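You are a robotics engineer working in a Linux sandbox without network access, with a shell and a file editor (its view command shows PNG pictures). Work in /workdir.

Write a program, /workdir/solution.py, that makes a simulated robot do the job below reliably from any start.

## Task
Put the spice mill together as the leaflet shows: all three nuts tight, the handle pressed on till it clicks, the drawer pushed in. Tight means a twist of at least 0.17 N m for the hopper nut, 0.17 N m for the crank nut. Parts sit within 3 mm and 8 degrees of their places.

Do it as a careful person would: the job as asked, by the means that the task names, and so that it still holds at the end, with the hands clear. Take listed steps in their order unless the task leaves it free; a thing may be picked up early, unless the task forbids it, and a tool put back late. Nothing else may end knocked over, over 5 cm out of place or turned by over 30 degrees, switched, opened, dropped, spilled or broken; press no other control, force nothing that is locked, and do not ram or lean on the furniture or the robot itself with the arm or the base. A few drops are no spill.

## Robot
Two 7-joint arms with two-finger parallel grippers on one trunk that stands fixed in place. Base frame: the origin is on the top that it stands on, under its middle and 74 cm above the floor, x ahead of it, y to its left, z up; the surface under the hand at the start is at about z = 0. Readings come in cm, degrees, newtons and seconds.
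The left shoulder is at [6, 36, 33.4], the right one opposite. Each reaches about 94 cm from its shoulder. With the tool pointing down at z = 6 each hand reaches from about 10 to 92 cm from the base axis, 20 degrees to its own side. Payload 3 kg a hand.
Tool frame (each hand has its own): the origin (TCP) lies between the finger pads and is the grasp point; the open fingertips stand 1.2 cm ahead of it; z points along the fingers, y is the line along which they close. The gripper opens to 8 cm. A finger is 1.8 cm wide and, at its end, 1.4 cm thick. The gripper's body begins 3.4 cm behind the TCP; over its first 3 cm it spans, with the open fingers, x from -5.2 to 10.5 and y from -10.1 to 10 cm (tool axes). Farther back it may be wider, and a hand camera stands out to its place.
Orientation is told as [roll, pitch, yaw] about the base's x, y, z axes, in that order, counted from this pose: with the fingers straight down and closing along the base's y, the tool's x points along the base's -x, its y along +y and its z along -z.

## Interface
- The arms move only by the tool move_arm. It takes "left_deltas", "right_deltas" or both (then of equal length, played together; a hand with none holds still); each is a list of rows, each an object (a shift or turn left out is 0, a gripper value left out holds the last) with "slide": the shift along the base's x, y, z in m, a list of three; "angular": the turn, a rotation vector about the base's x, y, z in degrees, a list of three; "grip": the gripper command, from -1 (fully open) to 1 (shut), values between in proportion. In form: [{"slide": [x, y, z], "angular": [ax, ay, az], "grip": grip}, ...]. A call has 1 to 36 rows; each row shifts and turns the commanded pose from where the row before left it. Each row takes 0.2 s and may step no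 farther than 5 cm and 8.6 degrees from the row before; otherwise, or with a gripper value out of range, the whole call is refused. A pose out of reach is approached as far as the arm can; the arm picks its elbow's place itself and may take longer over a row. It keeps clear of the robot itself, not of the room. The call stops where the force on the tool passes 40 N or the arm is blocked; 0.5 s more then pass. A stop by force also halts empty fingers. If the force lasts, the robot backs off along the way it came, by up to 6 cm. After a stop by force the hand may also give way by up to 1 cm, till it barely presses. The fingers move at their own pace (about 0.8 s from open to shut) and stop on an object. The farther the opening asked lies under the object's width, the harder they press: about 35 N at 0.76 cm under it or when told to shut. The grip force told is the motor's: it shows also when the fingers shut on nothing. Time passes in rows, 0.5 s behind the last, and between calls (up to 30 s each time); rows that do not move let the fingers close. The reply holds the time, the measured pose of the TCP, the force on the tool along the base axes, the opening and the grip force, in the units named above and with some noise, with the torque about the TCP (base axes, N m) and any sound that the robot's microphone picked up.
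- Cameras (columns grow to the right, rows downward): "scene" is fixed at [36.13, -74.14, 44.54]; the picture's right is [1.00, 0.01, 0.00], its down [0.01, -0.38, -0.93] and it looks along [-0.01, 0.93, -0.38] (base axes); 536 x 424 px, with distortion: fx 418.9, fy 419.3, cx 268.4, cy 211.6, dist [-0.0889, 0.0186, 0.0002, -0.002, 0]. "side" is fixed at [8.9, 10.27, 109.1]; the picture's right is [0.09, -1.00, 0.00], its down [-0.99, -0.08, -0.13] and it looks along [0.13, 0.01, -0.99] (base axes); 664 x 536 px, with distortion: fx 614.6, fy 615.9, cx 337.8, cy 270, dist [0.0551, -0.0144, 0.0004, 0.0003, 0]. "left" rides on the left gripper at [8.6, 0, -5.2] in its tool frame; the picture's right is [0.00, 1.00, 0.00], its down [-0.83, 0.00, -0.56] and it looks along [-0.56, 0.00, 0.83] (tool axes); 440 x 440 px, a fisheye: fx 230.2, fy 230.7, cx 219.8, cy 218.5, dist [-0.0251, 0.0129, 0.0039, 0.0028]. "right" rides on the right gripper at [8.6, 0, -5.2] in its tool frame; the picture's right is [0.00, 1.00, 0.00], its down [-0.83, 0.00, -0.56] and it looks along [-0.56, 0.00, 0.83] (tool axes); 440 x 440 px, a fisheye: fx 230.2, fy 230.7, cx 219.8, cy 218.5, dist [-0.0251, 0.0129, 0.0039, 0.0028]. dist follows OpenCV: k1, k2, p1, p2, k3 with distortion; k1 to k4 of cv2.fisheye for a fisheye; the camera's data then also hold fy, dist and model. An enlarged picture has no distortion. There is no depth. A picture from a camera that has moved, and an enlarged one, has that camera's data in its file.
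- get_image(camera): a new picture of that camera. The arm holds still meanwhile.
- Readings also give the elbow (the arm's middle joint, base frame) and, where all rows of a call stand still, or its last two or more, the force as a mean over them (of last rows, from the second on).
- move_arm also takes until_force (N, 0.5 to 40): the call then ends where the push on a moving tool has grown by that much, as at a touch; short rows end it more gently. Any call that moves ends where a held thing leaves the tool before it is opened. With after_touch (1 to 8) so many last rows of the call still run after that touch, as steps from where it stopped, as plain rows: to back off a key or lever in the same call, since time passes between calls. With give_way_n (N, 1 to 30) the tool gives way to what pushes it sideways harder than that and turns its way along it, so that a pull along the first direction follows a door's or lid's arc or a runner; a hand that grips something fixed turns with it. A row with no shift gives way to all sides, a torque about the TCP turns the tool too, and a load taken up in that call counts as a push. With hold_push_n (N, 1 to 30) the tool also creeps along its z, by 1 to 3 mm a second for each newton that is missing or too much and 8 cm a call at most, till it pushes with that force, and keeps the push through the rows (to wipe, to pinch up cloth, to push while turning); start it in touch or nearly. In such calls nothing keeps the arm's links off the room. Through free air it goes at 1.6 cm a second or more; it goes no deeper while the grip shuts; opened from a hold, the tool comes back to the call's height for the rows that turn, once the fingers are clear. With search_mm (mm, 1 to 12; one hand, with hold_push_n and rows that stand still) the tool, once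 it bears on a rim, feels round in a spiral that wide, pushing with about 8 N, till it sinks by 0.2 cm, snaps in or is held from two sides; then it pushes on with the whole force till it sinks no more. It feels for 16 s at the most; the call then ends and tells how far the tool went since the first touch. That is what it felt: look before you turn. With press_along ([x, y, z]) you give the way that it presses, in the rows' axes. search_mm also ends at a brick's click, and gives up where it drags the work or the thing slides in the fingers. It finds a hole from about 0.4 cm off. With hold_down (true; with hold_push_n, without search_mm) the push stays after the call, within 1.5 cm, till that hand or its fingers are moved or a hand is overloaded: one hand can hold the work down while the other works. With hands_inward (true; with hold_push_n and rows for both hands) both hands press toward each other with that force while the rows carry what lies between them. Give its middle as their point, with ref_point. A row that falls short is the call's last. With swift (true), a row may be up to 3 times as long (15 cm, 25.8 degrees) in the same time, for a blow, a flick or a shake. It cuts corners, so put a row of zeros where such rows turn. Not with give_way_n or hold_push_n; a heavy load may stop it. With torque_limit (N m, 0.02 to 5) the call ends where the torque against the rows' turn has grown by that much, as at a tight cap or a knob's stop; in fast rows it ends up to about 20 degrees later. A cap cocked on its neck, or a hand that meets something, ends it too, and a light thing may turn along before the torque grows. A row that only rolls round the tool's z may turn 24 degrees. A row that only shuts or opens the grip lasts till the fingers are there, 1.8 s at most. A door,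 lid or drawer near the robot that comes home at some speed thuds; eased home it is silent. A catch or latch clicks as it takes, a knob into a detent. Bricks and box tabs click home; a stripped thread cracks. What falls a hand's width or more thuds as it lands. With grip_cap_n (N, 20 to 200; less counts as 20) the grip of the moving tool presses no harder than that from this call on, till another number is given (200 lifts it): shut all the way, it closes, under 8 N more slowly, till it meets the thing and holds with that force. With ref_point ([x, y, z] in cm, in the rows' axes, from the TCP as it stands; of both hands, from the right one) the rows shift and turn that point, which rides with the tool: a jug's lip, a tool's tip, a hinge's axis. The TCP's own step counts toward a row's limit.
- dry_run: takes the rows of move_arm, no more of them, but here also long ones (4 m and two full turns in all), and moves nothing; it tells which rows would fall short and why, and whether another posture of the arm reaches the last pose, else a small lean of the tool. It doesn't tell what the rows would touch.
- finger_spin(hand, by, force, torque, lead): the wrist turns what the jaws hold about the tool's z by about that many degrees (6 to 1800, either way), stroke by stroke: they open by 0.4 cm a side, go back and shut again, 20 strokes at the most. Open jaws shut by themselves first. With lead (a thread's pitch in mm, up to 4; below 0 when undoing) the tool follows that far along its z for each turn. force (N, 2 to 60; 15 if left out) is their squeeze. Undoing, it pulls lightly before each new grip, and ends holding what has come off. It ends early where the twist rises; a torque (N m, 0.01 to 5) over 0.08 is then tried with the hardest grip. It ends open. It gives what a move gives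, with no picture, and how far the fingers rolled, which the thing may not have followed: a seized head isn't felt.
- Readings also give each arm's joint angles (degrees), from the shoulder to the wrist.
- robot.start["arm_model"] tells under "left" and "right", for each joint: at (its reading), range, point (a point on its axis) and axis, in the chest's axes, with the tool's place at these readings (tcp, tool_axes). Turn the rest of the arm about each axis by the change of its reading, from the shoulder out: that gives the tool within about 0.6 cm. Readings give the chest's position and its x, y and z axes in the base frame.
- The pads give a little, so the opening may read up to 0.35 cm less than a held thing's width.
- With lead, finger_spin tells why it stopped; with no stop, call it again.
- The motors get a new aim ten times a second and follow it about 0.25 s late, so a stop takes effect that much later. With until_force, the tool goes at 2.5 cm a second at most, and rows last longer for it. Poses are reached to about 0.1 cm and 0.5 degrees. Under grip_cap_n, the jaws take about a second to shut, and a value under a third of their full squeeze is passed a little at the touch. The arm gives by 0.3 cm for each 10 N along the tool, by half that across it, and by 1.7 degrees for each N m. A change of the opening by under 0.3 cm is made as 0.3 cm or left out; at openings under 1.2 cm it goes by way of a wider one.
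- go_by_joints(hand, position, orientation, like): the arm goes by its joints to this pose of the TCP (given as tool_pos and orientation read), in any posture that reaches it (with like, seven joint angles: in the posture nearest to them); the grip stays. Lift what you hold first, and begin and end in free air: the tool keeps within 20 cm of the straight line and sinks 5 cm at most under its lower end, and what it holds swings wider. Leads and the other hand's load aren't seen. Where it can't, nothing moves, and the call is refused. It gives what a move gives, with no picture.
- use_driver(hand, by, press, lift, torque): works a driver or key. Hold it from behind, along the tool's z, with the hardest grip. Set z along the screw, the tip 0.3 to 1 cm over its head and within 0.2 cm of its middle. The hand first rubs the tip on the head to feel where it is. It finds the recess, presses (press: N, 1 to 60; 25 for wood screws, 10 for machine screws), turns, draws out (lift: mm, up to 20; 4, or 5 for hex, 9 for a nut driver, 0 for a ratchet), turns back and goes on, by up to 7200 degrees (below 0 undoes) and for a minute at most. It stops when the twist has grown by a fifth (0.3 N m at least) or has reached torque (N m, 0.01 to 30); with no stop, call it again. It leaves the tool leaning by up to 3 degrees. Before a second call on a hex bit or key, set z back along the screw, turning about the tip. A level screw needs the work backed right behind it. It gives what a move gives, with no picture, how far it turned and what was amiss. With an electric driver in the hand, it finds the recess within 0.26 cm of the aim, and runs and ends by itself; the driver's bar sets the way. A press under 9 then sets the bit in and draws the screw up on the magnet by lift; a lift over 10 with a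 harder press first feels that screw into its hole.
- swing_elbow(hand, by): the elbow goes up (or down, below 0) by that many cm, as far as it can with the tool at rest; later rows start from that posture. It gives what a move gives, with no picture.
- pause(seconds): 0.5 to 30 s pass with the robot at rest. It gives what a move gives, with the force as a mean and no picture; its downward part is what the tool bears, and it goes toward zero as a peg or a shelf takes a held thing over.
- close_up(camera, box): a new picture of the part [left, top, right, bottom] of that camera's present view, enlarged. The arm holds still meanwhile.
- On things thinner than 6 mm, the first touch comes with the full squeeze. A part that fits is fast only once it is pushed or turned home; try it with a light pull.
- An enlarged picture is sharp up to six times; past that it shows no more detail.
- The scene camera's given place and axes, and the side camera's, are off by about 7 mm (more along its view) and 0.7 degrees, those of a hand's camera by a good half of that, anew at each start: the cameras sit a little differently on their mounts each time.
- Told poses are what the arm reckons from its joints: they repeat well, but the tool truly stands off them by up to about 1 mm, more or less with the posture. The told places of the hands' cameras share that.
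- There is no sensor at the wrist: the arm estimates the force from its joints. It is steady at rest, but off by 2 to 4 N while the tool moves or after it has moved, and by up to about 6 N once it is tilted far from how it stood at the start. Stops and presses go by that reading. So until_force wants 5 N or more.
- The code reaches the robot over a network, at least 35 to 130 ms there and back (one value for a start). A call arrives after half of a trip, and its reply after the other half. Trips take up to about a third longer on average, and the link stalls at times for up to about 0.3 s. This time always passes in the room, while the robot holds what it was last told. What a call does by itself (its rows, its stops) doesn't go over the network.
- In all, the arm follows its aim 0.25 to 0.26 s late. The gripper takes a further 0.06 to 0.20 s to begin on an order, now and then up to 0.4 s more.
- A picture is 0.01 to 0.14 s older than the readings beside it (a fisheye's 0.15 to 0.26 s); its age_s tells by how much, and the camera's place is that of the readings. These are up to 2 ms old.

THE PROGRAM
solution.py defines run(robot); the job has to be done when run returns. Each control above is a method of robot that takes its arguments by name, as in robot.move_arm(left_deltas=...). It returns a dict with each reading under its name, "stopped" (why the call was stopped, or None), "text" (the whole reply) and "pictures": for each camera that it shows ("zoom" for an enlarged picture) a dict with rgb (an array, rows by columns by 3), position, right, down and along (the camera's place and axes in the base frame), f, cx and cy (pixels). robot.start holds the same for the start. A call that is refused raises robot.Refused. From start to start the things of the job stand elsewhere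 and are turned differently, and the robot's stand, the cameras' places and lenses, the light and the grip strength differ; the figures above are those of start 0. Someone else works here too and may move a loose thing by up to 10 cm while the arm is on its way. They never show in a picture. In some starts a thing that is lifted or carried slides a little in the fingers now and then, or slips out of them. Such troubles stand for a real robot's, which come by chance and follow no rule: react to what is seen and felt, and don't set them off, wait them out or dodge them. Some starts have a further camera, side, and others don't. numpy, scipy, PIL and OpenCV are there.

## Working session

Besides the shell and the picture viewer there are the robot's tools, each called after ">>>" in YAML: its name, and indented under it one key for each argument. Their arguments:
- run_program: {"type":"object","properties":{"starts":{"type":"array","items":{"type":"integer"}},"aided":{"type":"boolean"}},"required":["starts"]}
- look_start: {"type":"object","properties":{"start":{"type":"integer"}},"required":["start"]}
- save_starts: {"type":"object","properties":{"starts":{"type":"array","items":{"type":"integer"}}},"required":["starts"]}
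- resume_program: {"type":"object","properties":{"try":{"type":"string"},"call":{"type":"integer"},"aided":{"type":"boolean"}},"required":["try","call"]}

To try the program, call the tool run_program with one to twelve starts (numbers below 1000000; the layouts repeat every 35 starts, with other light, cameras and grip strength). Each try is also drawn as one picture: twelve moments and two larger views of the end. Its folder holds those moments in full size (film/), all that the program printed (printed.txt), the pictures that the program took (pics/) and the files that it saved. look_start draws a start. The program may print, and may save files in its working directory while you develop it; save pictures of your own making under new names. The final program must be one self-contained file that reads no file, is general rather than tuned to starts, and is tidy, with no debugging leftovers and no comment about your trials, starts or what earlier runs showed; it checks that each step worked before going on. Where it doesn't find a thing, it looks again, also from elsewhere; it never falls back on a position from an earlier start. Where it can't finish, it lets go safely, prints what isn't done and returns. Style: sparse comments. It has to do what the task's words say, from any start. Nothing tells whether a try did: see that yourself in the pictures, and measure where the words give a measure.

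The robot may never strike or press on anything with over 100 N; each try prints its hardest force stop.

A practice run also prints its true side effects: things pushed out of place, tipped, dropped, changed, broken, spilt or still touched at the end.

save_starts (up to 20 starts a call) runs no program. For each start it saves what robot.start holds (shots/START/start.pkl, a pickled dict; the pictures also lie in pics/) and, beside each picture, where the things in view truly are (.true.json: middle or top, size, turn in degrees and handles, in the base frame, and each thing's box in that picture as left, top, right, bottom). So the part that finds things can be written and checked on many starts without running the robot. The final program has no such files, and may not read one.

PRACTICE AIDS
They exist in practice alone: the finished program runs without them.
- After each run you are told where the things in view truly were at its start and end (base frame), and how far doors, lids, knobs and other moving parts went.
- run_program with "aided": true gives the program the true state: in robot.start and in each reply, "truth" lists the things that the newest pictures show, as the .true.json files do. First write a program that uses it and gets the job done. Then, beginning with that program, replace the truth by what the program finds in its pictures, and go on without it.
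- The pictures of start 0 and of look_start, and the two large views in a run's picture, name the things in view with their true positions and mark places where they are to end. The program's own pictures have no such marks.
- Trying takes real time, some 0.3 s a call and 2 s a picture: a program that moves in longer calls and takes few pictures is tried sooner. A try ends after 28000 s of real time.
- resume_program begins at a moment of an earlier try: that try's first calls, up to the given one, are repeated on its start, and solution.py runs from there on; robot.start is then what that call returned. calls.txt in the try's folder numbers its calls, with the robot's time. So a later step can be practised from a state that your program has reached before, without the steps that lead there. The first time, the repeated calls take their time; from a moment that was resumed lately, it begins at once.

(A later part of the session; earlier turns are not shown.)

```bash
cd /workdir; cat src/h_steps.py
```

```text
# ---------------------------------------------------------------- parts that are set on from above

THREAD, LEAD, CRANK_FOOT = 0.6, 0.1, 14.35


def from_above(base, seat, kind, pitches, high, low=0.0):
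    seats = [seat @ at(yaw=yaw) for yaw in range(0, 360, kind.period or 20)]
    return Fitting(base, seats, pitches, [(0, 0, high), (0, 0, low + 0.4)])


def drop_in(cell, part, fitting, near, slack=0.4):
    """Lowers the part on its seat from a height near it, and returns the move with the part still in the hand."""
    move = fetch(cell, part, fitting)
    T = line_up(move, fitting.base, (0, 0, near))
    feel_in(move.hand, shifted(T, (fitting.way[-1][2] - 0.4) * Z), slack)
    return move


def leave(move, base):
    hand, part = move.hand, move.hand.held
    part.seat = inv(hand.cell.case.pose) @ base.pose @ move.goal
    let_go(hand, base.pose @ move.goal, move.width + 0.9, retreat(hand.pose))


def check_seat(hand, part, slack=0.25):
    """Looks whether the part is down on its seat; if not, it counts as loose again."""
    height = offset_along(hand, part, Z, 2.5)
    tlog(hand.cell, part)  #D
    if height > slack:
        part.seat, part.pose = None, shifted(part.pose, (height if np.isfinite(height) else 0.8) * Z)
        raise Failed(f'the {part.kind.name} does not sit in its place')
    return height


def fit_spindle(cell, part):
    move = drop_in(cell, part, from_above(cell.case, at(z=BEARING - 0.95), SPINDLE, (0, 20, -20, 70), 5), 1.5)
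    leave(move, cell.case)
    check_seat(move.hand, part, 0.4)


def fit_ring(cell, part):
    move = drop_in(cell, part, from_above(cell.case, at(z=6.95), RING, (45,), 10.5, 0.8), 2.3)
    leave(move, cell.case)
    check_seat(move.hand, part, 0.4)


def fit_hopper(cell, part):
    move = drop_in(cell, part, from_above(cell.case, at(z=CASE_TOP), HOPPER, (0, 20), 9), 3.7)
    leave(move, cell.case)
    check_seat(move.hand, part, 0.4)
    cell.case.mesh = MILL.mesh


def fit_collar(cell, part):
    move = drop_in(cell, part, from_above(cell.case, at(z=13.1), COLLAR, (0, 20), 5.5), 3.6)
    leave(move, cell.case)
    check_seat(move.hand, part, 0.4)


def hover(cell, height):
    return go_to_any(cell, [at(*cell.case.pose[:2, 3], height, yaw) @ DOWN for yaw in sorted(range(-180, 180, 30), key=abs)])


def measure_square(hand):
    """Measures how the spindle's square is turned."""
    spindle = hand.cell.parts['spindle']
    view, screens = hand.zoom(apply(spindle.pose, [8 * Z, 11 * Z]), 0.6), screens_for(hand, spindle)
    _, pose = max((refine([view], SPINDLE.mesh, spindle.pose @ at(yaw=yaw), (0.05, 0.05, 0.05, 0, 0, 10), 0.15, screens)
                   for yaw in range(0, 90, 15)), key=best)
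    log('square', round(_, 2), round(yaw_of(inv(spindle.pose) @ pose), 1))  #D
    dbg('square', view, [(SPINDLE.mesh, pose)], screens)  #D
    spindle.seat = spindle.seat @ at(yaw=yaw_of(inv(spindle.pose) @ pose))
    spindle.pose = hand.cell.case.pose @ spindle.seat


def empty_hands(cell):
    for hand in cell.hands:
        if hand.held:
            set_down(hand)


def fit_crank(cell, part):
    empty_hands(cell)
    measure_square(hover(cell, 21))
    square = at(z=CRANK_FOOT, yaw=yaw_of(cell.parts['spindle'].seat))
    fitting = from_above(cell.case, square, SPINDLE, (0,), 4)
    leave(drop_in(cell, part, fitting, 2.3), cell.case)
    tlog(cell, part)  #D
    try:
        measure_crank(hover(cell, 22))
    except Failed:
        part.seat = None
        raise


def fit_handle(cell, part):
    crank = cell.parts['crank']
    if part.tried and abs(measure_crank(hover(cell, 22))) > 15:
        empty_hands(cell)
        point_crank(cell, cell.parts['crank nut'])
    move = fetch(cell, part, from_above(crank, at(STUD_X, 0, 0.78), HANDLE, (0, 20, 50, 70, 80, 90), 4, 1.0))
    hand, clicks = move.hand, cell.clicks
    T = line_up(move, crank, (0, 0, 2.0))
    peck_in(hand, shifted(T, 0.7 * Z), -Z, lifted([(0, 0), *circle(0.22, count=6), *circle(0.42, count=8)], 0), 0.35)
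    for push in (15, 21, 28):
        if cell.clicks == clicks and (hand.pose - T)[2, 3] > -1:
            hand.play([{}] * 12, hold_push_n=push, press_along=[0, 0, -1])
            log('pressed', push, round((hand.pose - T)[2, 3], 2), brief(cell.state, hand.name))  #D
    if cell.clicks == clicks:
        raise Failed('the handle does not click')
    leave(move, crank)
    offset_along(hand, part, Z, 2)  #D
    tlog(cell, part, crank)  #D


# ---------------------------------------------------------------- nuts

def set_nut(cell, part, seat):
    """Sets a nut on the start of its thread."""
    move = drop_in(cell, part, from_above(cell.case, seat, part.kind, (0,), 4, THREAD), 1.9, 0.22)
    leave(move, cell.case)
    part.to_turn = 360 * THREAD / LEAD
    if check_seat(move.hand, part, THREAD + 0.4) < 0.2 and part.kind is NUT:
        part.seat, part.pose = None, part.pose @ TWINS[NUT][1]
        raise Failed('the hopper nut is upside down and misses its thread')


def roll(angle, step):
    count = int(abs(angle) / step - 1e-6) + 1
    return [{'angular': [0, 0, angle / count]}] * count


def plan_strokes(room, centre, swing):
    """The best turn of the tool for strokes about this centre, as (cost, pose, posture above it, swing), or None."""
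    plans = []
    for yaw in range(0, 360, 15):
        T = at(*centre, yaw) @ DOWN
        plan = room.follow([shifted(T, 5 * Z), T, T @ at(yaw=-swing), T @ at(yaw=swing)])
        if plan:
            plans.append((plan[0], T, plan[1][0], swing))
    return min(plans, key=best, default=None)


def nut_centre(nut):
    return nut.pose[:3, 3] + (1.7 if nut.kind is CAP else 1.5) * Z


def choose_turner(cell, nut):
    """The hand that turns this nut best, and its plan of strokes."""
    for swing in (45, 30, 20):
        plans = [(hand, plan_strokes(hand.room(3.4, (nut,), alone=True), nut_centre(nut), swing)) for hand in cell.hands]
        plans = [(plan[0] + norm(plan[2] - hand.q) / 100, hand, plan) for hand, plan in plans if plan]
        if plans:
            return min(plans, key=best)[1:]
    raise Failed(f'no way to turn the {nut.kind.name}')


def over_nut(hand, strokes):
    hand.grip(3.4)
    hand.travel(strokes[2], shifted(strokes[1], 5 * Z))


def run_down(hand, nut, centre, swing):
    """Turns a nut in strokes about the tool's pose centre; tells whether it stands, with the pads slipping round it."""

    def rolled():
        return swing - wrap(yaw_of(hand.pose) - yaw_of(centre))

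    def stroke(grip, angle, step, **options):
        if rolled() > 5:
            hand.play([{'grip': opening(3.4)}] + roll(rolled(), 22))
        rows = hand.rows(blend(hand.pose, middle @ at(yaw=-swing), 0.7))
        return hand.play(rows + [{'grip': grip}] + roll(-angle, step), **options)

    def twists(grip):
        stroke(grip, 5, 5)
        felt = [hand.read('moment')[2]]
        widths = [hand.width]  #D
        while rolled() < min(2 * swing, 60) - 3 and hand.width > 1.8:
            felt.append(hand.play(roll(-5, 5))[f'{hand.name}_moment'][2])
            widths.append(hand.width)  #D
        log('twists', np.round(felt, 2), np.mean(felt).round(2), widths)  #D
        return np.clip(felt, np.median(felt) - 0.12, np.median(felt) + 0.12).mean()

    # The twist reads noisily and the crank nut's joint is soft, so it has to be felt over several strokes.
    middle, firm = centre, 0
    for _ in range(14):
        while nut.to_turn > -20:
            stroke(1, min(2 * swing, nut.to_turn + 30), 15, torque_limit=0.7)
            nut.to_turn -= max(rolled() - 3, 10)
            log('stroke', round(nut.to_turn), brief(hand.cell.state, hand.name))  #D
            if hand.width < 1.8:
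                return False
            middle = shifted(centre, 0.5 * (hand.pose - centre)[:3, 3] * (1, 1, 0))
        idle = twists(opening(3.4))
        twist = twists(1) - idle
        firm = firm + 1 if twist > 0.09 else max(firm - 1, 0)
        if hand.width < 1.8 or firm == (3 if nut.kind is CAP else 2):
            return hand.width > 1.8
        nut.to_turn = 60 if twist < 0.06 else 20
    return False


def jerk_tight(hand, centre, swing):
    """Quick strokes, in which the pads strike the nut's corners, twist harder than the grip can in slow ones."""
    angle = min(2 * swing, 23.7 * max(2 * swing // 23.7, 2))
    stroke = [{**row, 'grip': 1} for row in roll(-angle, 24)] + [{'grip': opening(3.1)}] + roll(angle, 24)
    for _ in range(4):
        hand.settle(centre @ at(yaw=-angle / 2))
        if hand.play(2 * stroke)['stopped']:
            raise Failed('the fingers met something beside the nut')


def reach_round(hand, nut, strokes):
    middle = frame(nut_centre(nut), strokes[1][:3, :3])
    hand.settle(shifted(middle, 2.5 * Z))
    if hand.touch(middle, 0.5, 10) and norm((hand.pose - middle)[:3, 3]) > 0.5:
        raise Failed(f'the fingers met something at the {nut.kind.name}')
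    return middle


def draw_off(hand):
    hand.grip(3.4)
    hand.line(back(hand.pose, 5))
    hand.way_out = [hand.pose]
    sight(hand, hand.cell.case)


def screw(hand, nut, strokes):
    over_nut(hand, strokes)
    sight(hand, hand.cell.case)
    tight = run_down(hand, nut, reach_round(hand, nut, strokes), strokes[3])
    grip = hand.read('grip_force')
    draw_off(hand)
    for _ in range(sum(tight and grip < weak for weak in (36, 29))):
        ylog(hand.cell, nut)  #D
        jerk_tight(hand, reach_round(hand, nut, strokes), strokes[3])
        draw_off(hand)
    ylog(hand.cell, nut)  #D
    height = offset_along(hand, nut, Z, 1.2)
    tlog(hand.cell, nut)  #D
    if height == np.inf:
        nut.seat = None
    if not tight or height > 0.3:
        raise Failed(f'the {nut.kind.name} is not tight on its seat')


def fit_hopper_nut(cell, part):
    if part.seat is None:
        taken = [other.seat[0, 3] for other in cell.parts.values() if other.kind is NUT and other.seat is not None]
        set_nut(cell, part, at(-taken[0] if taken else STUD_X, 0, 9.1))
    hand, strokes = choose_turner(cell, part)
    park(hand.other)
    screw(hand, part, strokes)


def plan_stop(cell, cap):
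    """Poses for one hand to stand in the crank's way while the other turns the crank nut."""
    crank, stops = cell.parts['crank'], []
    for hand in cell.hands:
        room = hand.room(0, alone=True)
        for yaw, tilt, flip in itertools.product(range(0, 360, 15), (60, 75, 90), (0, 180)):
            T = at(*cap.pose[:2, 3], 0, yaw) @ at(7, 0, 14.1, pitch=tilt) @ at(yaw=flip) @ DOWN
            plan = abs(wrap(yaw - yaw_of(crank.pose))) > 35 and room.follow([back(T, 6), T])
            if plan:
                stops.append((plan[0], hand, T, plan[1]))
    stops.sort(key=best)
    for swing in (45, 30):
        plans = []
        for cost, helper, T, postures in stops[:40]:
            room = helper.other.room(3.4, (cap,))
            centres, radii = helper.arm.spheres(postures[-1], finger_spheres(0))
            room.other = centres[0], radii
            strokes = plan_strokes(room, nut_centre(cap), swing)
            if strokes:
                plans.append((cost + strokes[0], helper, T, postures[0], strokes))
            if len(plans) == 6:
                break
        if plans:
            return min(plans, key=best)[1:]
    raise Failed('no way to hold the crank')


def fit_crank_nut(cell, part):
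    if part.seat is None:
        set_nut(cell, part, at(z=15.15))
    measure_crank(hover(cell, 22))
    helper, T, q, strokes = plan_stop(cell, part)
    log('stop', helper.name, fmt(T @ DOWN), q.round(), strokes[3], fmt(strokes[1] @ DOWN))  #D
    park(helper.other)
    helper.grip(0)
    helper.travel(q, back(T, 6))
    helper.touch(T, 0.5, 10)
    part.to_turn += 90 + (yaw_of(cell.parts['crank'].pose) - heading((T - part.pose)[:3, 3]) - 12) % 360
    screw(helper.other, part, strokes)
    helper.back_out()


def measure_crank(hand):
    """Measures which way the fitted crank points."""
    cell, crank = hand.cell, hand.cell.parts['crank']
    hub = cell.case.pose @ at(z=CRANK_FOOT)
    view = hand.zoom(apply(hub, lifted(circle(8.5), 1)))
    handle = cell.parts['handle']
    screens = [(mesh, T) for mesh, T in screens_for(hand, crank) if mesh is not HANDLE.mesh]
    mesh = CRANK.mesh if handle.seat is None else CRANK.mesh.joined(HANDLE.mesh, at(STUD_X, 0, 0.75))
    poses = [hub @ at(yaw=yaw, pitch=droop) for yaw in range(0, 360, 4) for droop in (0, 5, 11)]
    found = search(view, mesh, poses, grid(0.2, 0.2), 0.25, screens, 3)
    fits = [refine([view], mesh, T, (0.1, 0.1, 0.1, 2, 2, 4), 0.3, screens) for _, T in found]
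    score, pose = max(fits, key=best, default=(0, hub))
    log('crank', round(score, 2), fmt(inv(hub) @ pose))  #D
    dbg('crank', view, [(mesh, pose)], screens)  #D
    if score < CRANK.sure:
        raise Failed('the crank is not seen on the spindle')
    crank.seat = at(z=CRANK_FOOT, yaw=yaw_of(inv(hub) @ pose))
    if handle.seat is not None:
        handle.seat = crank.seat @ at(STUD_X, 0, 0.75)
    cell.place(cell.case, cell.case.pose)
    return yaw_of(crank.seat)


def point_crank(cell, cap):
    """Swings the crank by its nut, the way that tightens, till it points along the case."""
    hand, strokes = choose_turner(cell, cap)
    _, middle, _, swing = strokes
    park(hand.other)
    over_nut(hand, strokes)
    for tries in range(5):
        angle = (measure_crank(hand) + 15) % 360 - 15
        tlog(cell, cell.parts['crank'], cap, cell.parts['spindle'])  #D
        if abs(angle) < 2 + 0.5 * tries:
            return
        count = int(abs(angle) / 2 / swing) + 1
        for _ in range(count):
            hand.line(middle @ at(yaw=-angle / count / 2), 1.0, 8)
            hand.play([{'grip': 1}] + roll(-angle / count, 8) + [{}, {'grip': opening(3.4)}])
        hand.line(shifted(middle, 5 * Z))
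    raise Failed('the crank does not point along the case')
```

```bash
cd /workdir; cat src/i_drawer.py src/j_find.py src/k_run.py
```

```text
# ---------------------------------------------------------------- the drawer

DRAWER_SEAT, DRAWER_OUT, DRAWER_HALF = at(0, FRONT, SILL), 10.2, 5.6


def drawer_fitting(cell):
    way = [(0, -DRAWER_OUT, 3), (0, -DRAWER_OUT, 0.15), (0, -DRAWER_HALF, 0.15)]
    return Fitting(cell.case, [DRAWER_SEAT], (-30, -15, 0, 15, 30, 45), way)


def pressing(point, way, R):
    """The tool's pose with these axes at which the shut fingers, going this way, meet a face at this point."""
    spheres = finger_spheres(0)
    tips = spheres[spheres[:, 2] > -1]
    reach = ((tips[:, :3] - 0.6 * Z) @ R.T @ way + tips[:, 3]).max()
    return frame(point - reach * way - 0.6 * R[:, 2], R)


def plan_closings(cell):
    """Ways to push the drawer home by its knob, as (cost, hand, first pose, last pose, posture).

    Before the robot's stand there may be room only if the fingers start steep and flatten out.
    """
    case = cell.case.pose
    way, knob = case[:3, 1], apply(case @ DRAWER_SEAT, (0, -2.85, 1.92))
    tilts = [(270, 45, 45), (270, 25, 45), (270, 12, 43), (270, 58, 58), (90, 15, 15), (90, 23, 23), (90, 31, 31)]
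    rooms = [(hand, hand.room(0, (cell.parts['drawer'],), alone=True)) for hand in cell.hands]
    for swing, (yaw, *both), (hand, room) in itertools.product((0, -15, 15, -30, 30), tilts, rooms):
        start, T = (pressing(knob - out * way, way, (case @ at(yaw=swing, roll=tilt) @ at(yaw=yaw) @ DOWN)[:3, :3])
                    for out, tilt in zip((DRAWER_HALF + 1.2, 0), both))
        plan = room.follow([shifted(start, 4 * Z), start, shifted(T, 0.2 * way)])
        if plan:
            yield plan[0] + (abs(swing) + np.ptp(both)) / 100, hand, start, T, plan[1][0]


def start_drawer(cell, part):
    """Slides the drawer half way in."""
    empty_hands(cell)
    fitting = drawer_fitting(cell)
    move = fetch(cell, part, fitting)
    hand, way = move.hand, cell.case.pose[:3, 1]
    home = line_up(move, cell.case, fitting.way[1])
    # Held a little low, the drawer's back end slides on the plinth, which is level with the opening's floor.
    tries = [(0, 0)] + [(x, z) for z in (-0.1, -0.35) for x in (0, 0.11, -0.11, 0.22, -0.22, 0.33, -0.33)]
    offsets = [x * cell.case.pose[:3, 0] + z * Z for x, z in tries]
    started = peck_in(hand, shifted(home, (2 - DRAWER_OUT) * way), way, offsets, 0.4)
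    T = shifted(started, (DRAWER_OUT - 2 - DRAWER_HALF) * way)
    hand.touch(T, 0.3, 8)
    log('slid', (hand.pose - T)[:3, 3].round(2), brief(cell.state, hand.name))  #D
    out = DRAWER_HALF + (T - hand.pose)[:3, 3] @ way
    if out > DRAWER_HALF + 0.6:
        raise Failed('the drawer does not go in')
    part.seat = at(y=-out) @ DRAWER_SEAT
    let_go(hand, cell.case.pose @ part.seat, move.width + 1.2, retreat(hand.pose))
    tlog(cell, part)  #D


def fit_drawer(cell, part):
    if part.seat is None:
        start_drawer(cell, part)
    plans = sorted(plan_closings(cell), key=best)
    if not plans:
        raise Failed('no way to push the drawer')
    _, hand, start, T, q = plans[min(part.pushes // 2, len(plans) - 1)]
    way = cell.case.pose[:3, 1]
    part.pushes += 1
    park(hand.other)
    hand.grip(0)
    hand.travel(q, shifted(start, 4 * Z))
    hand.line(start, 1.0)
    met = hand.touch(T, 0.2, 11) or hand.touch(shifted(T, 1.5 * way), 0.15, 10)
    log('closed', (hand.pose - T)[:3, 3] @ way, brief(cell.state, hand.name), fmt(inv(cell.case.pose) @ T @ DOWN))  #D
    part.seat = DRAWER_SEAT
    part.pose = cell.case.pose @ part.seat
    hand.way_out.append(start)
    hand.back_out()
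    hand.grip(8)
    yaws = yaw_of(cell.case.pose) + np.array([30, 150, 60, 120, 0, 180, 90, -20, 200])
    hand = look_at(cell, part.pose[:3, 3] + 2 * Z, 26, 28, yaws)
    sight(hand, cell.case)
    out = offset_along(hand, part, -way, DRAWER_HALF + 1)
    tlog(cell, part)  #D
    if out > 0.2 or not met:
        raise Failed('the drawer is not home')


# ---------------------------------------------------------------- making room round the case

def has_room(cell, pose):
    """Whether the mill can be built and its drawer put in with the case at this pose."""
    if not 25 < pose[0, 3] < 46 or min(norm((pose[:3, 3] - hand.arm.shoulder)[:2]) for hand in cell.hands) < 27:
        return False
    lane = np.concatenate([apply(pose @ at(y=-out) @ DRAWER_SEAT, DRAWER.mesh.points) for out in (3, 7, DRAWER_OUT)])
    if gap(cell.stand + cell.parts['holder'].blocks + cell.parts['leaflet'].blocks, lane) < 3:
        return False
    parts = cell.parts
    cell.parts = {'case': Part(MILL, pose), 'drawer': Part(DRAWER), 'holder': parts['holder'], 'leaflet': parts['leaflet']}
    try:
        fitting = drawer_fitting(cell)
        plans = [hand.room(DRAWER.spread(width), alone=True).follow(way_in(fitting, DRAWER_SEAT, grasp))
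                 for hand in cell.hands for grasp, width in grasps(DRAWER, fitting.pitches)]
        return sum(plan[0] < 2.5 for plan in plans if plan) >= 2 and any(plan[0] < 2.5 for plan in plan_closings(cell))
    finally:
        cell.parts = parts


def swept(route):
    outline = np.concatenate([lifted(oblong(9.5, 6.6), 0.5), lifted(oblong(8.7, 5.5), CASE_TOP)])
    outline = np.linspace(outline, outline[[1, 2, 3, 0, 5, 6, 7, 4]], 12).reshape(-1, 3)
    return np.concatenate([apply(blend(A, B, s), outline) for A, B in zip(route, route[1:])
                           for s in np.linspace(0, 1, int(norm((A - B)[:3, 3]) / 1.5 + norm(turn_between(A, B)) / 8) + 2)])


def plan_room(cell, stuck, swing):
    """The easiest route to a place with room for the case, turned so, and the loose parts in its way; or None."""
    start, plans = cell.case.pose, []
    loose = [part for part in cell.loose if part.kind is not SPINDLE and part not in stuck]
    low = [blk for part in (cell.parts['holder'], *stuck) for blk in part.blocks]
    things = [cell.stand + cell.parts['leaflet'].blocks, low] + [part.blocks for part in loose]
    now = np.array([gap(blocks, swept([start, start])) for blocks in things])
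    wanted = np.minimum(now - 0.3, [4, 2.3] + [4] * len(loose))
    for shift in grid(26, 2):
        goal = shifted(start @ at(yaw=swing), shift)
        if 26 < goal[0, 3] < 45:
            crowded = [gap(blocks, swept([goal, goal])) for blocks in things] < wanted
            for via in ([], [shifted(start, shift * X)], [shifted(start, shift * Y)]) if not crowded[:2].any() else ():
                route = [start, *via, goal]
                points = swept(route)
                hit = crowded | ([gap(blocks, points) for blocks in things] < np.minimum(wanted, 1.8))
                if not hit[:2].any():
                    length = np.abs(shift).sum() + 1 if via else norm(shift)
                    plans.append((length + 10 * hit.sum(), route, list(itertools.compress(loose, hit[2:]))))
    suits = {}
    for _, route, in_way in sorted(plans, key=best):
        goal = route[-1]
        key = tuple(goal[:2, 3].round(1))
        if key not in suits:
            suits[key] = all(has_room(cell, shifted(goal, error)) for error in (0 * X, X, -X, Y, -Y))
        if suits[key] and plan_carry(cell, route):
            return route, in_way


def plan_carry(cell, route):
    """A hand, its pose on the case and its first posture for carrying the case along this route, or None."""
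    plans = []
    for hand, yaw in itertools.product(cell.hands, range(30, 360, 60)):
        hook = at(z=CASE_TOP - 0.25, yaw=yaw) @ DOWN
        poses = [pose @ hook for pose in route]
        plan = hand.room(1.3, (cell.case,), alone=True).follow([back(poses[0], 6), *poses, back(poses[-1], 6)])
        if plan:
            plans.append((plan[0], hand, hook, plan[1][0]))
    return min(plans, key=best, default=None)


def carry_case(cell, route):
    """Carries the bare case just clear of the table, on the fingers spread in its pocket."""
    _, hand, hook, q = plan_carry(cell, route)
    park(hand.other)
    hand.grip(0)
    hand.travel(q, back(cell.case.pose @ hook, 6))
    sight(hand, cell.case)
    T = cell.case.pose @ hook
    hand.line(back(T, 2.5))
    if hand.touch(T, 0.4, 10) and norm((hand.pose - T)[:3, 3]) > 0.5:
        raise Failed('the fingers do not go into the pocket')
    hand.settle(T)
    hand.grip(4)
    hand.way_out = []
    # Most of this rise goes into the arm's give under the weight.
    hand.play([{'slide': [0, 0, 0.0016]}] * 5)
    log('carry', brief(cell.state, hand.name))  #D
    for pose in route[1:]:
        if hand.play(hand.rows(frame((*pose[:2, 3], hand.pose[2, 3]), (pose @ hook)[:3, :3]), 0.4, 1.5))['stopped']:
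            break
    else:
        log('carry', brief(cell.state, hand.name))  #D
        hand.play([{'slide': [0, 0, -0.0014]}] * 5)
    log('carried', brief(cell.state, hand.name))  #D
    cell.place(cell.case, at(*hand.pose[:2, 3], 0, yaw_of(hand.pose @ inv(hook))))
    hand.grip(0)
    hand.play([{'slide': [0, 0, 0.01]}] * 6)
    sight(hand, cell.case, 1.5)


def make_room(cell, case):
    """Moves the case if the drawer would not go in where it stands, as far as that can be done."""
    stuck = []
    for _ in range(12):
        plans = (plan_room(cell, stuck, swing) for swing in (0, 25, -25))
        plan = not has_room(cell, case.pose) and next(filter(None, plans), None)
        if not plan:
            return
        route, in_way = plan
        log('room', [[*T[:2, 3].round().tolist(), round(yaw_of(T))] for T in route], [part.kind.name for part in in_way])  #D
        reserved = [block(blend(A, B, s) @ at(z=5), (9.5, 6.6, 5)) for A, B in zip(route, route[1:]) for s in (0.3, 0.6, 1)]
        if not in_way:
            carry_case(cell, route)
        elif not any(clear(cell, part, reserved) for clear in (put_aside, push_out) for part in in_way):
            stuck += in_way


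# ---------------------------------------------------------------- finding things

WORKTOP, SURE = slab(39, 76, -1, 1, x=33), 0.5
LOOKOUTS = [(42, 18), (42, 46), (30, 2), (52, 34), (26, 56)]


def grown(mask, by):
    return cv2.dilate(mask.astype(np.uint8), np.ones((2 * by + 1,) * 2, np.uint8)) > 0


def likeness(colour, tint):
    """Which of these colours suit the tint; glare may pale it."""
    cast, hue, full = colour[..., :2], unit(np.array(tint[:2])), norm(np.array(tint[:2]))
    depth = np.clip(cast @ hue, min(0.5 * full, 0.2), 1.6 * full)
    off = norm(cast - depth[..., None] * hue)
    return (off < (0.06 + 0.15 * depth if full else 0.13)) & (colour[..., 2] < tint.bright)


class Outlook:
    """A hand's wide picture of the table, with the pixels that no known thing covers and their colours."""

    def __init__(self, hand, view, known):
        self.hand, self.view, self.eye = hand, view, view.pose[:3, 3]
        self.free = self.uncovered(known)
        light = np.log(blurred(view.rgb, 0.7) + 8)
        shade, cast = light.mean(2), -np.diff(light, axis=2)
        self.detail = np.abs(shade - blurred(shade, 2))
        grey = self.free & (norm(cast) < 0.3) & (blurred(self.detail, 2) < 0.025)
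        values = np.dstack([cast, shade])
        usual = np.median(values[grey], 0) if grey.any() else np.zeros(3)
        bare = (grey & (norm(cast - usual[:2]) < 0.17))[..., None]
        self.colour = values - (blurred(values * bare, 12) + 0.02 * usual) / (blurred(bare, 12)[..., None] + 0.02)

    def ground(self, uv, z=0.0):
        rays = self.view.rays(uv)
        return self.eye + rays * (z - self.eye[2]) / np.minimum(rays[..., 2:], -0.1)

    def uncovered(self, known):
        hand, cell = self.hand, self.hand.cell
        uv = np.stack(np.meshgrid(*(np.arange(2, n, 5.0) for n in self.view.size)), -1)
        ground = self.ground(uv)
        free = self.view.inside(uv) & (norm(ground - self.eye) < 1.9 * self.eye[2]) & (block_distance(WORKTOP, ground) < 0)
        points = ground[free]
        rays = np.linspace(points, self.eye, 40)
        hidden = np.min([block_distance(blk, rays) for blk in cell.stand], (0, 1)) < 0.3
        for blk in (blk for part in known for blk in part.blocks):
            hidden |= block_distance(blk, rays[:int((blk[0][2, 3] + blk[1][2]) * 40 / self.eye[2]) + 9]).min(0) < 0.1
        centres, radii = hand.other.arm.spheres(hand.other.q, hand.other.riders())
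        hidden |= (norm(np.cross(unit(points - self.eye)[:, None], centres[0] - self.eye)) < radii).any(1)
        for mesh, T in hand.screens:
            hidden |= mesh.hides(apply(inv(T), self.eye), apply(inv(T), points))
        free[free] = ~hidden
        return ~grown(~free.repeat(5, 0).repeat(5, 1), 2)

    def shape(self, mesh, pose):
        mask = np.zeros(self.free.shape, np.uint8)
        for corners in self.view.project(apply(pose, mesh.triangles)).round().astype(np.int32):
            cv2.fillConvexPoly(mask, corners, 1)
        return mask > 0

    def spots(self, kind):
        """Places on the table with a blob of this kind's colour and about its size."""
        like = likeness(self.colour, kind.tint) & self.free
        like = like * np.minimum(self.detail / 0.04, 1) ** 2 if kind.tint is STEEL else like
        sigma = 0.4 * kind.radius * self.view.focal[0] / self.eye[2]
        xx, xy, yy = (cv2.Sobel(blurred(like, sigma), cv2.CV_32F, 2 - k, k) * sigma ** 2 / 4 for k in range(3))
        strength = -(xx + yy) / 2 - 0.8 * np.hypot((xx - yy) / 2, xy)
        peak = (strength > 0.012) & (strength == cv2.dilate(strength, np.ones((int(3 * sigma) | 1,) * 2, np.uint8)))
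        uv = np.argwhere(peak & self.free)[np.argsort(-strength[peak & self.free])[:10], ::-1]
        return self.ground(uv, min(kind.middle[2], 0.55 * kind.radius))

    def suits(self, kind, pose):
        """Whether a part at this pose is mostly in view, has its kind's colour and stands on the grey table."""
        shape = self.shape(kind.mesh, pose)
        around = grown(shape, 10) & ~grown(shape, 3) & self.free
        if not around.any() or self.view.inside(self.view.project(apply(pose, kind.mesh.points))).mean() < 0.85:
            DBG['shares'] = 0, 0, 0  #D
            return False
        like, grey = likeness(self.colour[shape], kind.tint), likeness(self.colour[around], STEEL)
        DBG['shares'] = self.free[shape].mean(), like.mean(), grey.mean()  #D
        return self.free[shape].mean() > 0.55 and like.mean() > kind.tint.share and grey.mean() > 0.75


def match(view, part, spot, reach, screens):
    """The pose near this spot in which the part best suits the picture, as (score, pose)."""
    kind, rests = part.kind, part.rests
    step, found, results = max(reach / 9, 0.15), [], [(0.0, None)]
    for rest in rests:
        period = 360 if abs(rest[2, 2]) < 0.9 else kind.period or 1
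        yaws = np.linspace(0, period, int(np.radians(period) * kind.radius / step / 2.5) + 1, endpoint=False)
        for sector in np.array_split(yaws, max(period // 90, 1)):
            poses = [at(*spot[:2], 0, yaw) @ rest for yaw in sector]
            found += [(score, T, rest) for score, T in search(view, part.mesh, poses, grid(reach, step), step, screens)]
    for _, T, rest in sorted(found, key=best)[-4:]:
        score, T = refine([view], part.mesh, T, (0.4, 0.4, 0, 0, 0, 8), 1.5 * step, screens, pivot=kind.middle)
        results.append((score - 0.06 * (rest is not rests[0]), T))
    return max(results, key=best)


def locate(outlook, part):
    """Tries the likeliest places for the part in enlarged pictures; returns its pose, or None."""
    hand, kind = outlook.hand, part.kind
    spots = [*outlook.spots(kind), *([] if part.pose is None else [part.middle])]
    guesses = [match(outlook.view, part, spot, 0.5 * kind.radius + 0.6, hand.screens) for spot in spots]
    guesses = [guess for guess in guesses if guess[0] > 0.35 and outlook.suits(kind, guess[1])]
    for _, pose in sorted(guesses, key=best, reverse=True)[:3]:
        view = hand.zoom(apply(pose, part.mesh.points), 1.5)
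        score, pose = match(view, part, apply(pose, kind.middle), 1.3, hand.screens)
        dbg_found(outlook, part, view, _, score, pose)  #D
        if score > SURE - 0.1 * (kind is CASE) and outlook.suits(kind, pose):
            return pose


def locate_leaflet(outlook, part):
    view, screens = outlook.view, outlook.hand.screens
    poses = [at(x, y, 0, yaw) for x in (44, 52, 60) for y in range(-48, 49, 8) for yaw in range(-105, -74, 3)]
    poses = [T for T in poses if view.inside(view.project(apply(T, part.kind.mesh.points))).mean() > 0.7]
    found = search(view, part.kind.mesh, poses, grid(5.8, 0.5), 0.5, screens, 4) if poses else []
    fits = [refine([view], part.kind.mesh, T, (1, 1, 0.3, 0.5, 0.5, 3), 1.0, screens) for _, T in found]
    score, pose = max(fits, key=best, default=(0, None))
    dbg_found(outlook, part, view, score, score, pose)  #D
    return at(*pose[:2, 3], 0, yaw_of(pose)) if score > SURE + 0.08 else None


def locate_spindle(outlook, part):
    """The spindle stands in its holder, or else it lies on the table."""
    hand, holder = outlook.hand, outlook.hand.cell.parts['holder']
    if holder.pose is not None and norm((holder.middle - outlook.eye)[:2]) < 0.8 * outlook.eye[2]:
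        standing = Part(SPINDLE, holder.pose @ IN_HOLDER)
        if outlook.view.inside(outlook.view.project(standing.points)).all():
            view, screens = hand.zoom(standing.points), hand.screens + [(HOLDER.mesh, holder.pose)]
            score, pose = refine([view], SPINDLE.mesh, standing.pose, (0.2, 0.2, 0, 0, 0, 10), 0.3, screens)
            dbg_found(outlook, part, view, score, score, pose)  #D
            if score > 0.4:
                return pose
    return locate(outlook, part) if part.tumbled else None


def scan(hand, wanted):
    """Looks for the wanted parts from where the hand stands, and takes those it finds off the list.

    A part that was taken for a piece of a bigger one goes back on the list.
    """
    cell, view = hand.cell, hand.picture()
    dbg('wide', view, tool=hand.pose, w=hand.width, hand=hand.name, qs=[g.q for g in cell.hands])  #D
    for part in [part for part in cell.parts.values() if part in wanted]:
        known = [other for other in cell.known if (other if other.seat is None else cell.case) not in wanted]
        lesser = [other for other in known
                  if cell.unseen and other.kind.radius < part.kind.radius and other.kind is not HOLDER]
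        outlook = Outlook(hand, view, [other for other in known if other not in lesser])
        pose = {LEAFLET: locate_leaflet, SPINDLE: locate_spindle}.get(part.kind, locate)(outlook, part)
        if pose is not None:
            axis, twin = TWINS.get(part.kind, (0, np.eye(4)))
            cell.place(part, pose if part.pose is None or pose[:3, axis] @ part.pose[:3, axis] > 0 else pose @ twin)
            wanted.remove(part)
            wanted += [other for other in lesser if gap(part.blocks, other.middle[None]) < 0.8]


def find(cell, wanted, lookouts):
    """Goes from one lookout (point, distance, slant) to the next till the wanted parts are found."""
    wanted = list(wanted)
    for point, distance, slant in lookouts:
        if wanted:
            with contextlib.suppress(Failed):
                scan(look_at(cell, point, distance, slant, (0, 30, -30, 60, -60)), wanted)
    if wanted:
        raise Failed('not found: ' + ', '.join(part.kind.name for part in wanted))


def all_lookouts(near):
    points = [np.array((x, side * y, 0)) for side in ((1, -1) if near[1] > 0 else (-1, 1)) for x, y in LOOKOUTS]
    return [(point, 44, 20) for point in points] + [(point + (-5, 7, 0), 36, 28) for point in points[::-1]]


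def face_front(cell):
    """Tells the case's front from its back by the dark opening for the drawer."""
    case = cell.case
    x, z = np.meshgrid(np.arange(-8, 8.1, 0.25), np.arange(1.8, 4, 0.25))
    face = np.stack([x, 0 * x + FRONT, z], -1)
    for pose in sorted((case.pose, case.pose @ at(yaw=180)), key=lambda T: -T[0, 1]):
        with contextlib.suppress(Failed):
            hand = look_at(cell, apply(pose, (0, FRONT, 3)), 36, 32, yaw_of(pose) + np.array([90, 70, 110, 50, 130]))
            sight(hand, case)
            view = hand.zoom(apply(pose, face).reshape(-1, 3))
            red = np.log(sample(view.rgb[..., 0].astype(np.float32), view.project(apply(pose, face))) + 8)
            contrast = np.median(red[np.abs(x) < 3.5]) - np.median(red[np.abs(x) > 5])
            log('front', round(contrast, 2))  #D
            dbg('front', view)  #D
            return cell.place(case, case.pose @ at(yaw=180 * ((contrast < -0.4) != (pose[:3, 0] @ case.pose[:3, 0] > 0))))
    raise Failed("the case's front is not seen")


def survey(cell):
    """Finds all things, keeping above what is not yet seen."""
    kinds = (LEAFLET, CASE, HOPPER, DRAWER, HOLDER, SPINDLE, NUT, NUT, COLLAR, CAP, RING, HANDLE, CRANK)
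    for kind in kinds:
        cell.parts[kind.name + ' 2' * (kind.name in cell.parts)] = Part(kind)
    leaflet, case, *others = cell.parts.values()
    cell.unseen = [slab(100, 100, 0, 12), slab(30, 100, 0, 27, x=76)]
    for hand in cell.hands:
        hand.grip(8)
    find(cell, [leaflet], [((62, y, 8), distance, 52) for distance in (50, 42) for y in (10, -14, 30, -32)])
    cell.unseen.pop()
    find(cell, [case], all_lookouts(Y))
    for hand in cell.hands:
        calibrate(hand)
    face_front(cell)
    find(cell, others, all_lookouts(-Y))
    cell.unseen.pop()
    dbg_survey(cell)  #D


def find_again(cell):
    """Looks anew for the case and for the part that was last handled, unless a hand or the mill has it."""
    part = cell.suspect or cell.case
    part.tumbled = part.kind is not CASE
    for thing in dict.fromkeys([cell.case, cell.parts['holder'] if part.kind is SPINDLE else part, part]):
        if thing.seat is not None or thing not in cell.known:
            continue
        if thing.pose[2, 3] > 5 and gap(cell.case.blocks, thing.points) < 9:
            with contextlib.suppress(Failed):
                sight(look_at(cell, thing.middle, 22, 30, range(0, 360, 30)), thing)
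                continue
        point = thing.middle * (1, 1, 0)
        nearby = [(point + offset, 36, 20) for offset in (6 * X, 12 * Y, -12 * Y, -6 * X)]
        with contextlib.suppress(Failed):
            find(cell, [thing], nearby + all_lookouts(point))


# ---------------------------------------------------------------- the job

STEPS = [
    ('room round the case', 'case', make_room),
    ('spindle in its bearing', 'spindle', fit_spindle),
    ('burr ring in its pocket', 'burr ring', fit_ring),
    ('hopper on the case', 'hopper', fit_hopper),
    ('first hopper nut tight', 'hopper nut', fit_hopper_nut),
    ('second hopper nut tight', 'hopper nut 2', fit_hopper_nut),
    ('collar on the spindle', 'collar', fit_collar),
    ('crank on the square', 'crank', fit_crank),
    ('crank nut tight', 'crank nut', fit_crank_nut),
    ('crank along the case', 'crank nut', point_crank),
    ('handle pressed on', 'handle', fit_handle),
    ('crank still along the case', 'crank nut', point_crank),
    ('drawer pushed in', 'drawer', fit_drawer),
    ('crank left along the case', 'crank nut', point_crank),
]


def withdraw(cell):
    """Takes both hands out of the work, opening the fingers if they hold no loose part."""
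    for hand in cell.hands:
        with contextlib.suppress(Failed):
            if hand.way_out and not hand.held and hand.width > 0.5:
                hand.grip(min(hand.width + 1, 8))
            hand.back_out()


def recover(cell, tries):
    withdraw(cell)
    holder = next((hand for hand in cell.hands if hand.held), None)
    if holder and tries % 2 == 0:
        set_down(holder)
    find_again(cell)


def carry_out(cell, part, step):
    for tries in range(12):
        try:
            if tries:
                recover(cell, tries)
            return step(cell, part)
        except (Failed, cell.robot.Refused) as why:
            print(f'trying again: {why}')
            log('FAILED', why)  #D
    raise Failed('too many tries')


def clear_away(cell):
    withdraw(cell)
    for hand in cell.hands:
        with contextlib.suppress(Failed):
            if hand.held:
                set_down(hand)
            park(hand)


def assemble(cell, steps):
    while steps:
        _, name, step = steps[0]
        log('STEP', steps[0][0])  #D
        carry_out(cell, cell.parts[name], step)
        steps.pop(0)
        checkpoint(cell, str(len(STEPS) - len(steps)))  #D


def run(robot):
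    cell, steps = Cell(robot), list(STEPS)
    try:
        survey(cell)
        assemble(cell, steps)
    except Exception as why:
        print(f'stopping: {why}')
        import traceback; log('CRASH', traceback.format_exc())  #D
    clear_away(cell)
    print('not done: ' + ', '.join(title for title, _, _ in steps) if steps else 'the spice mill is together')
```

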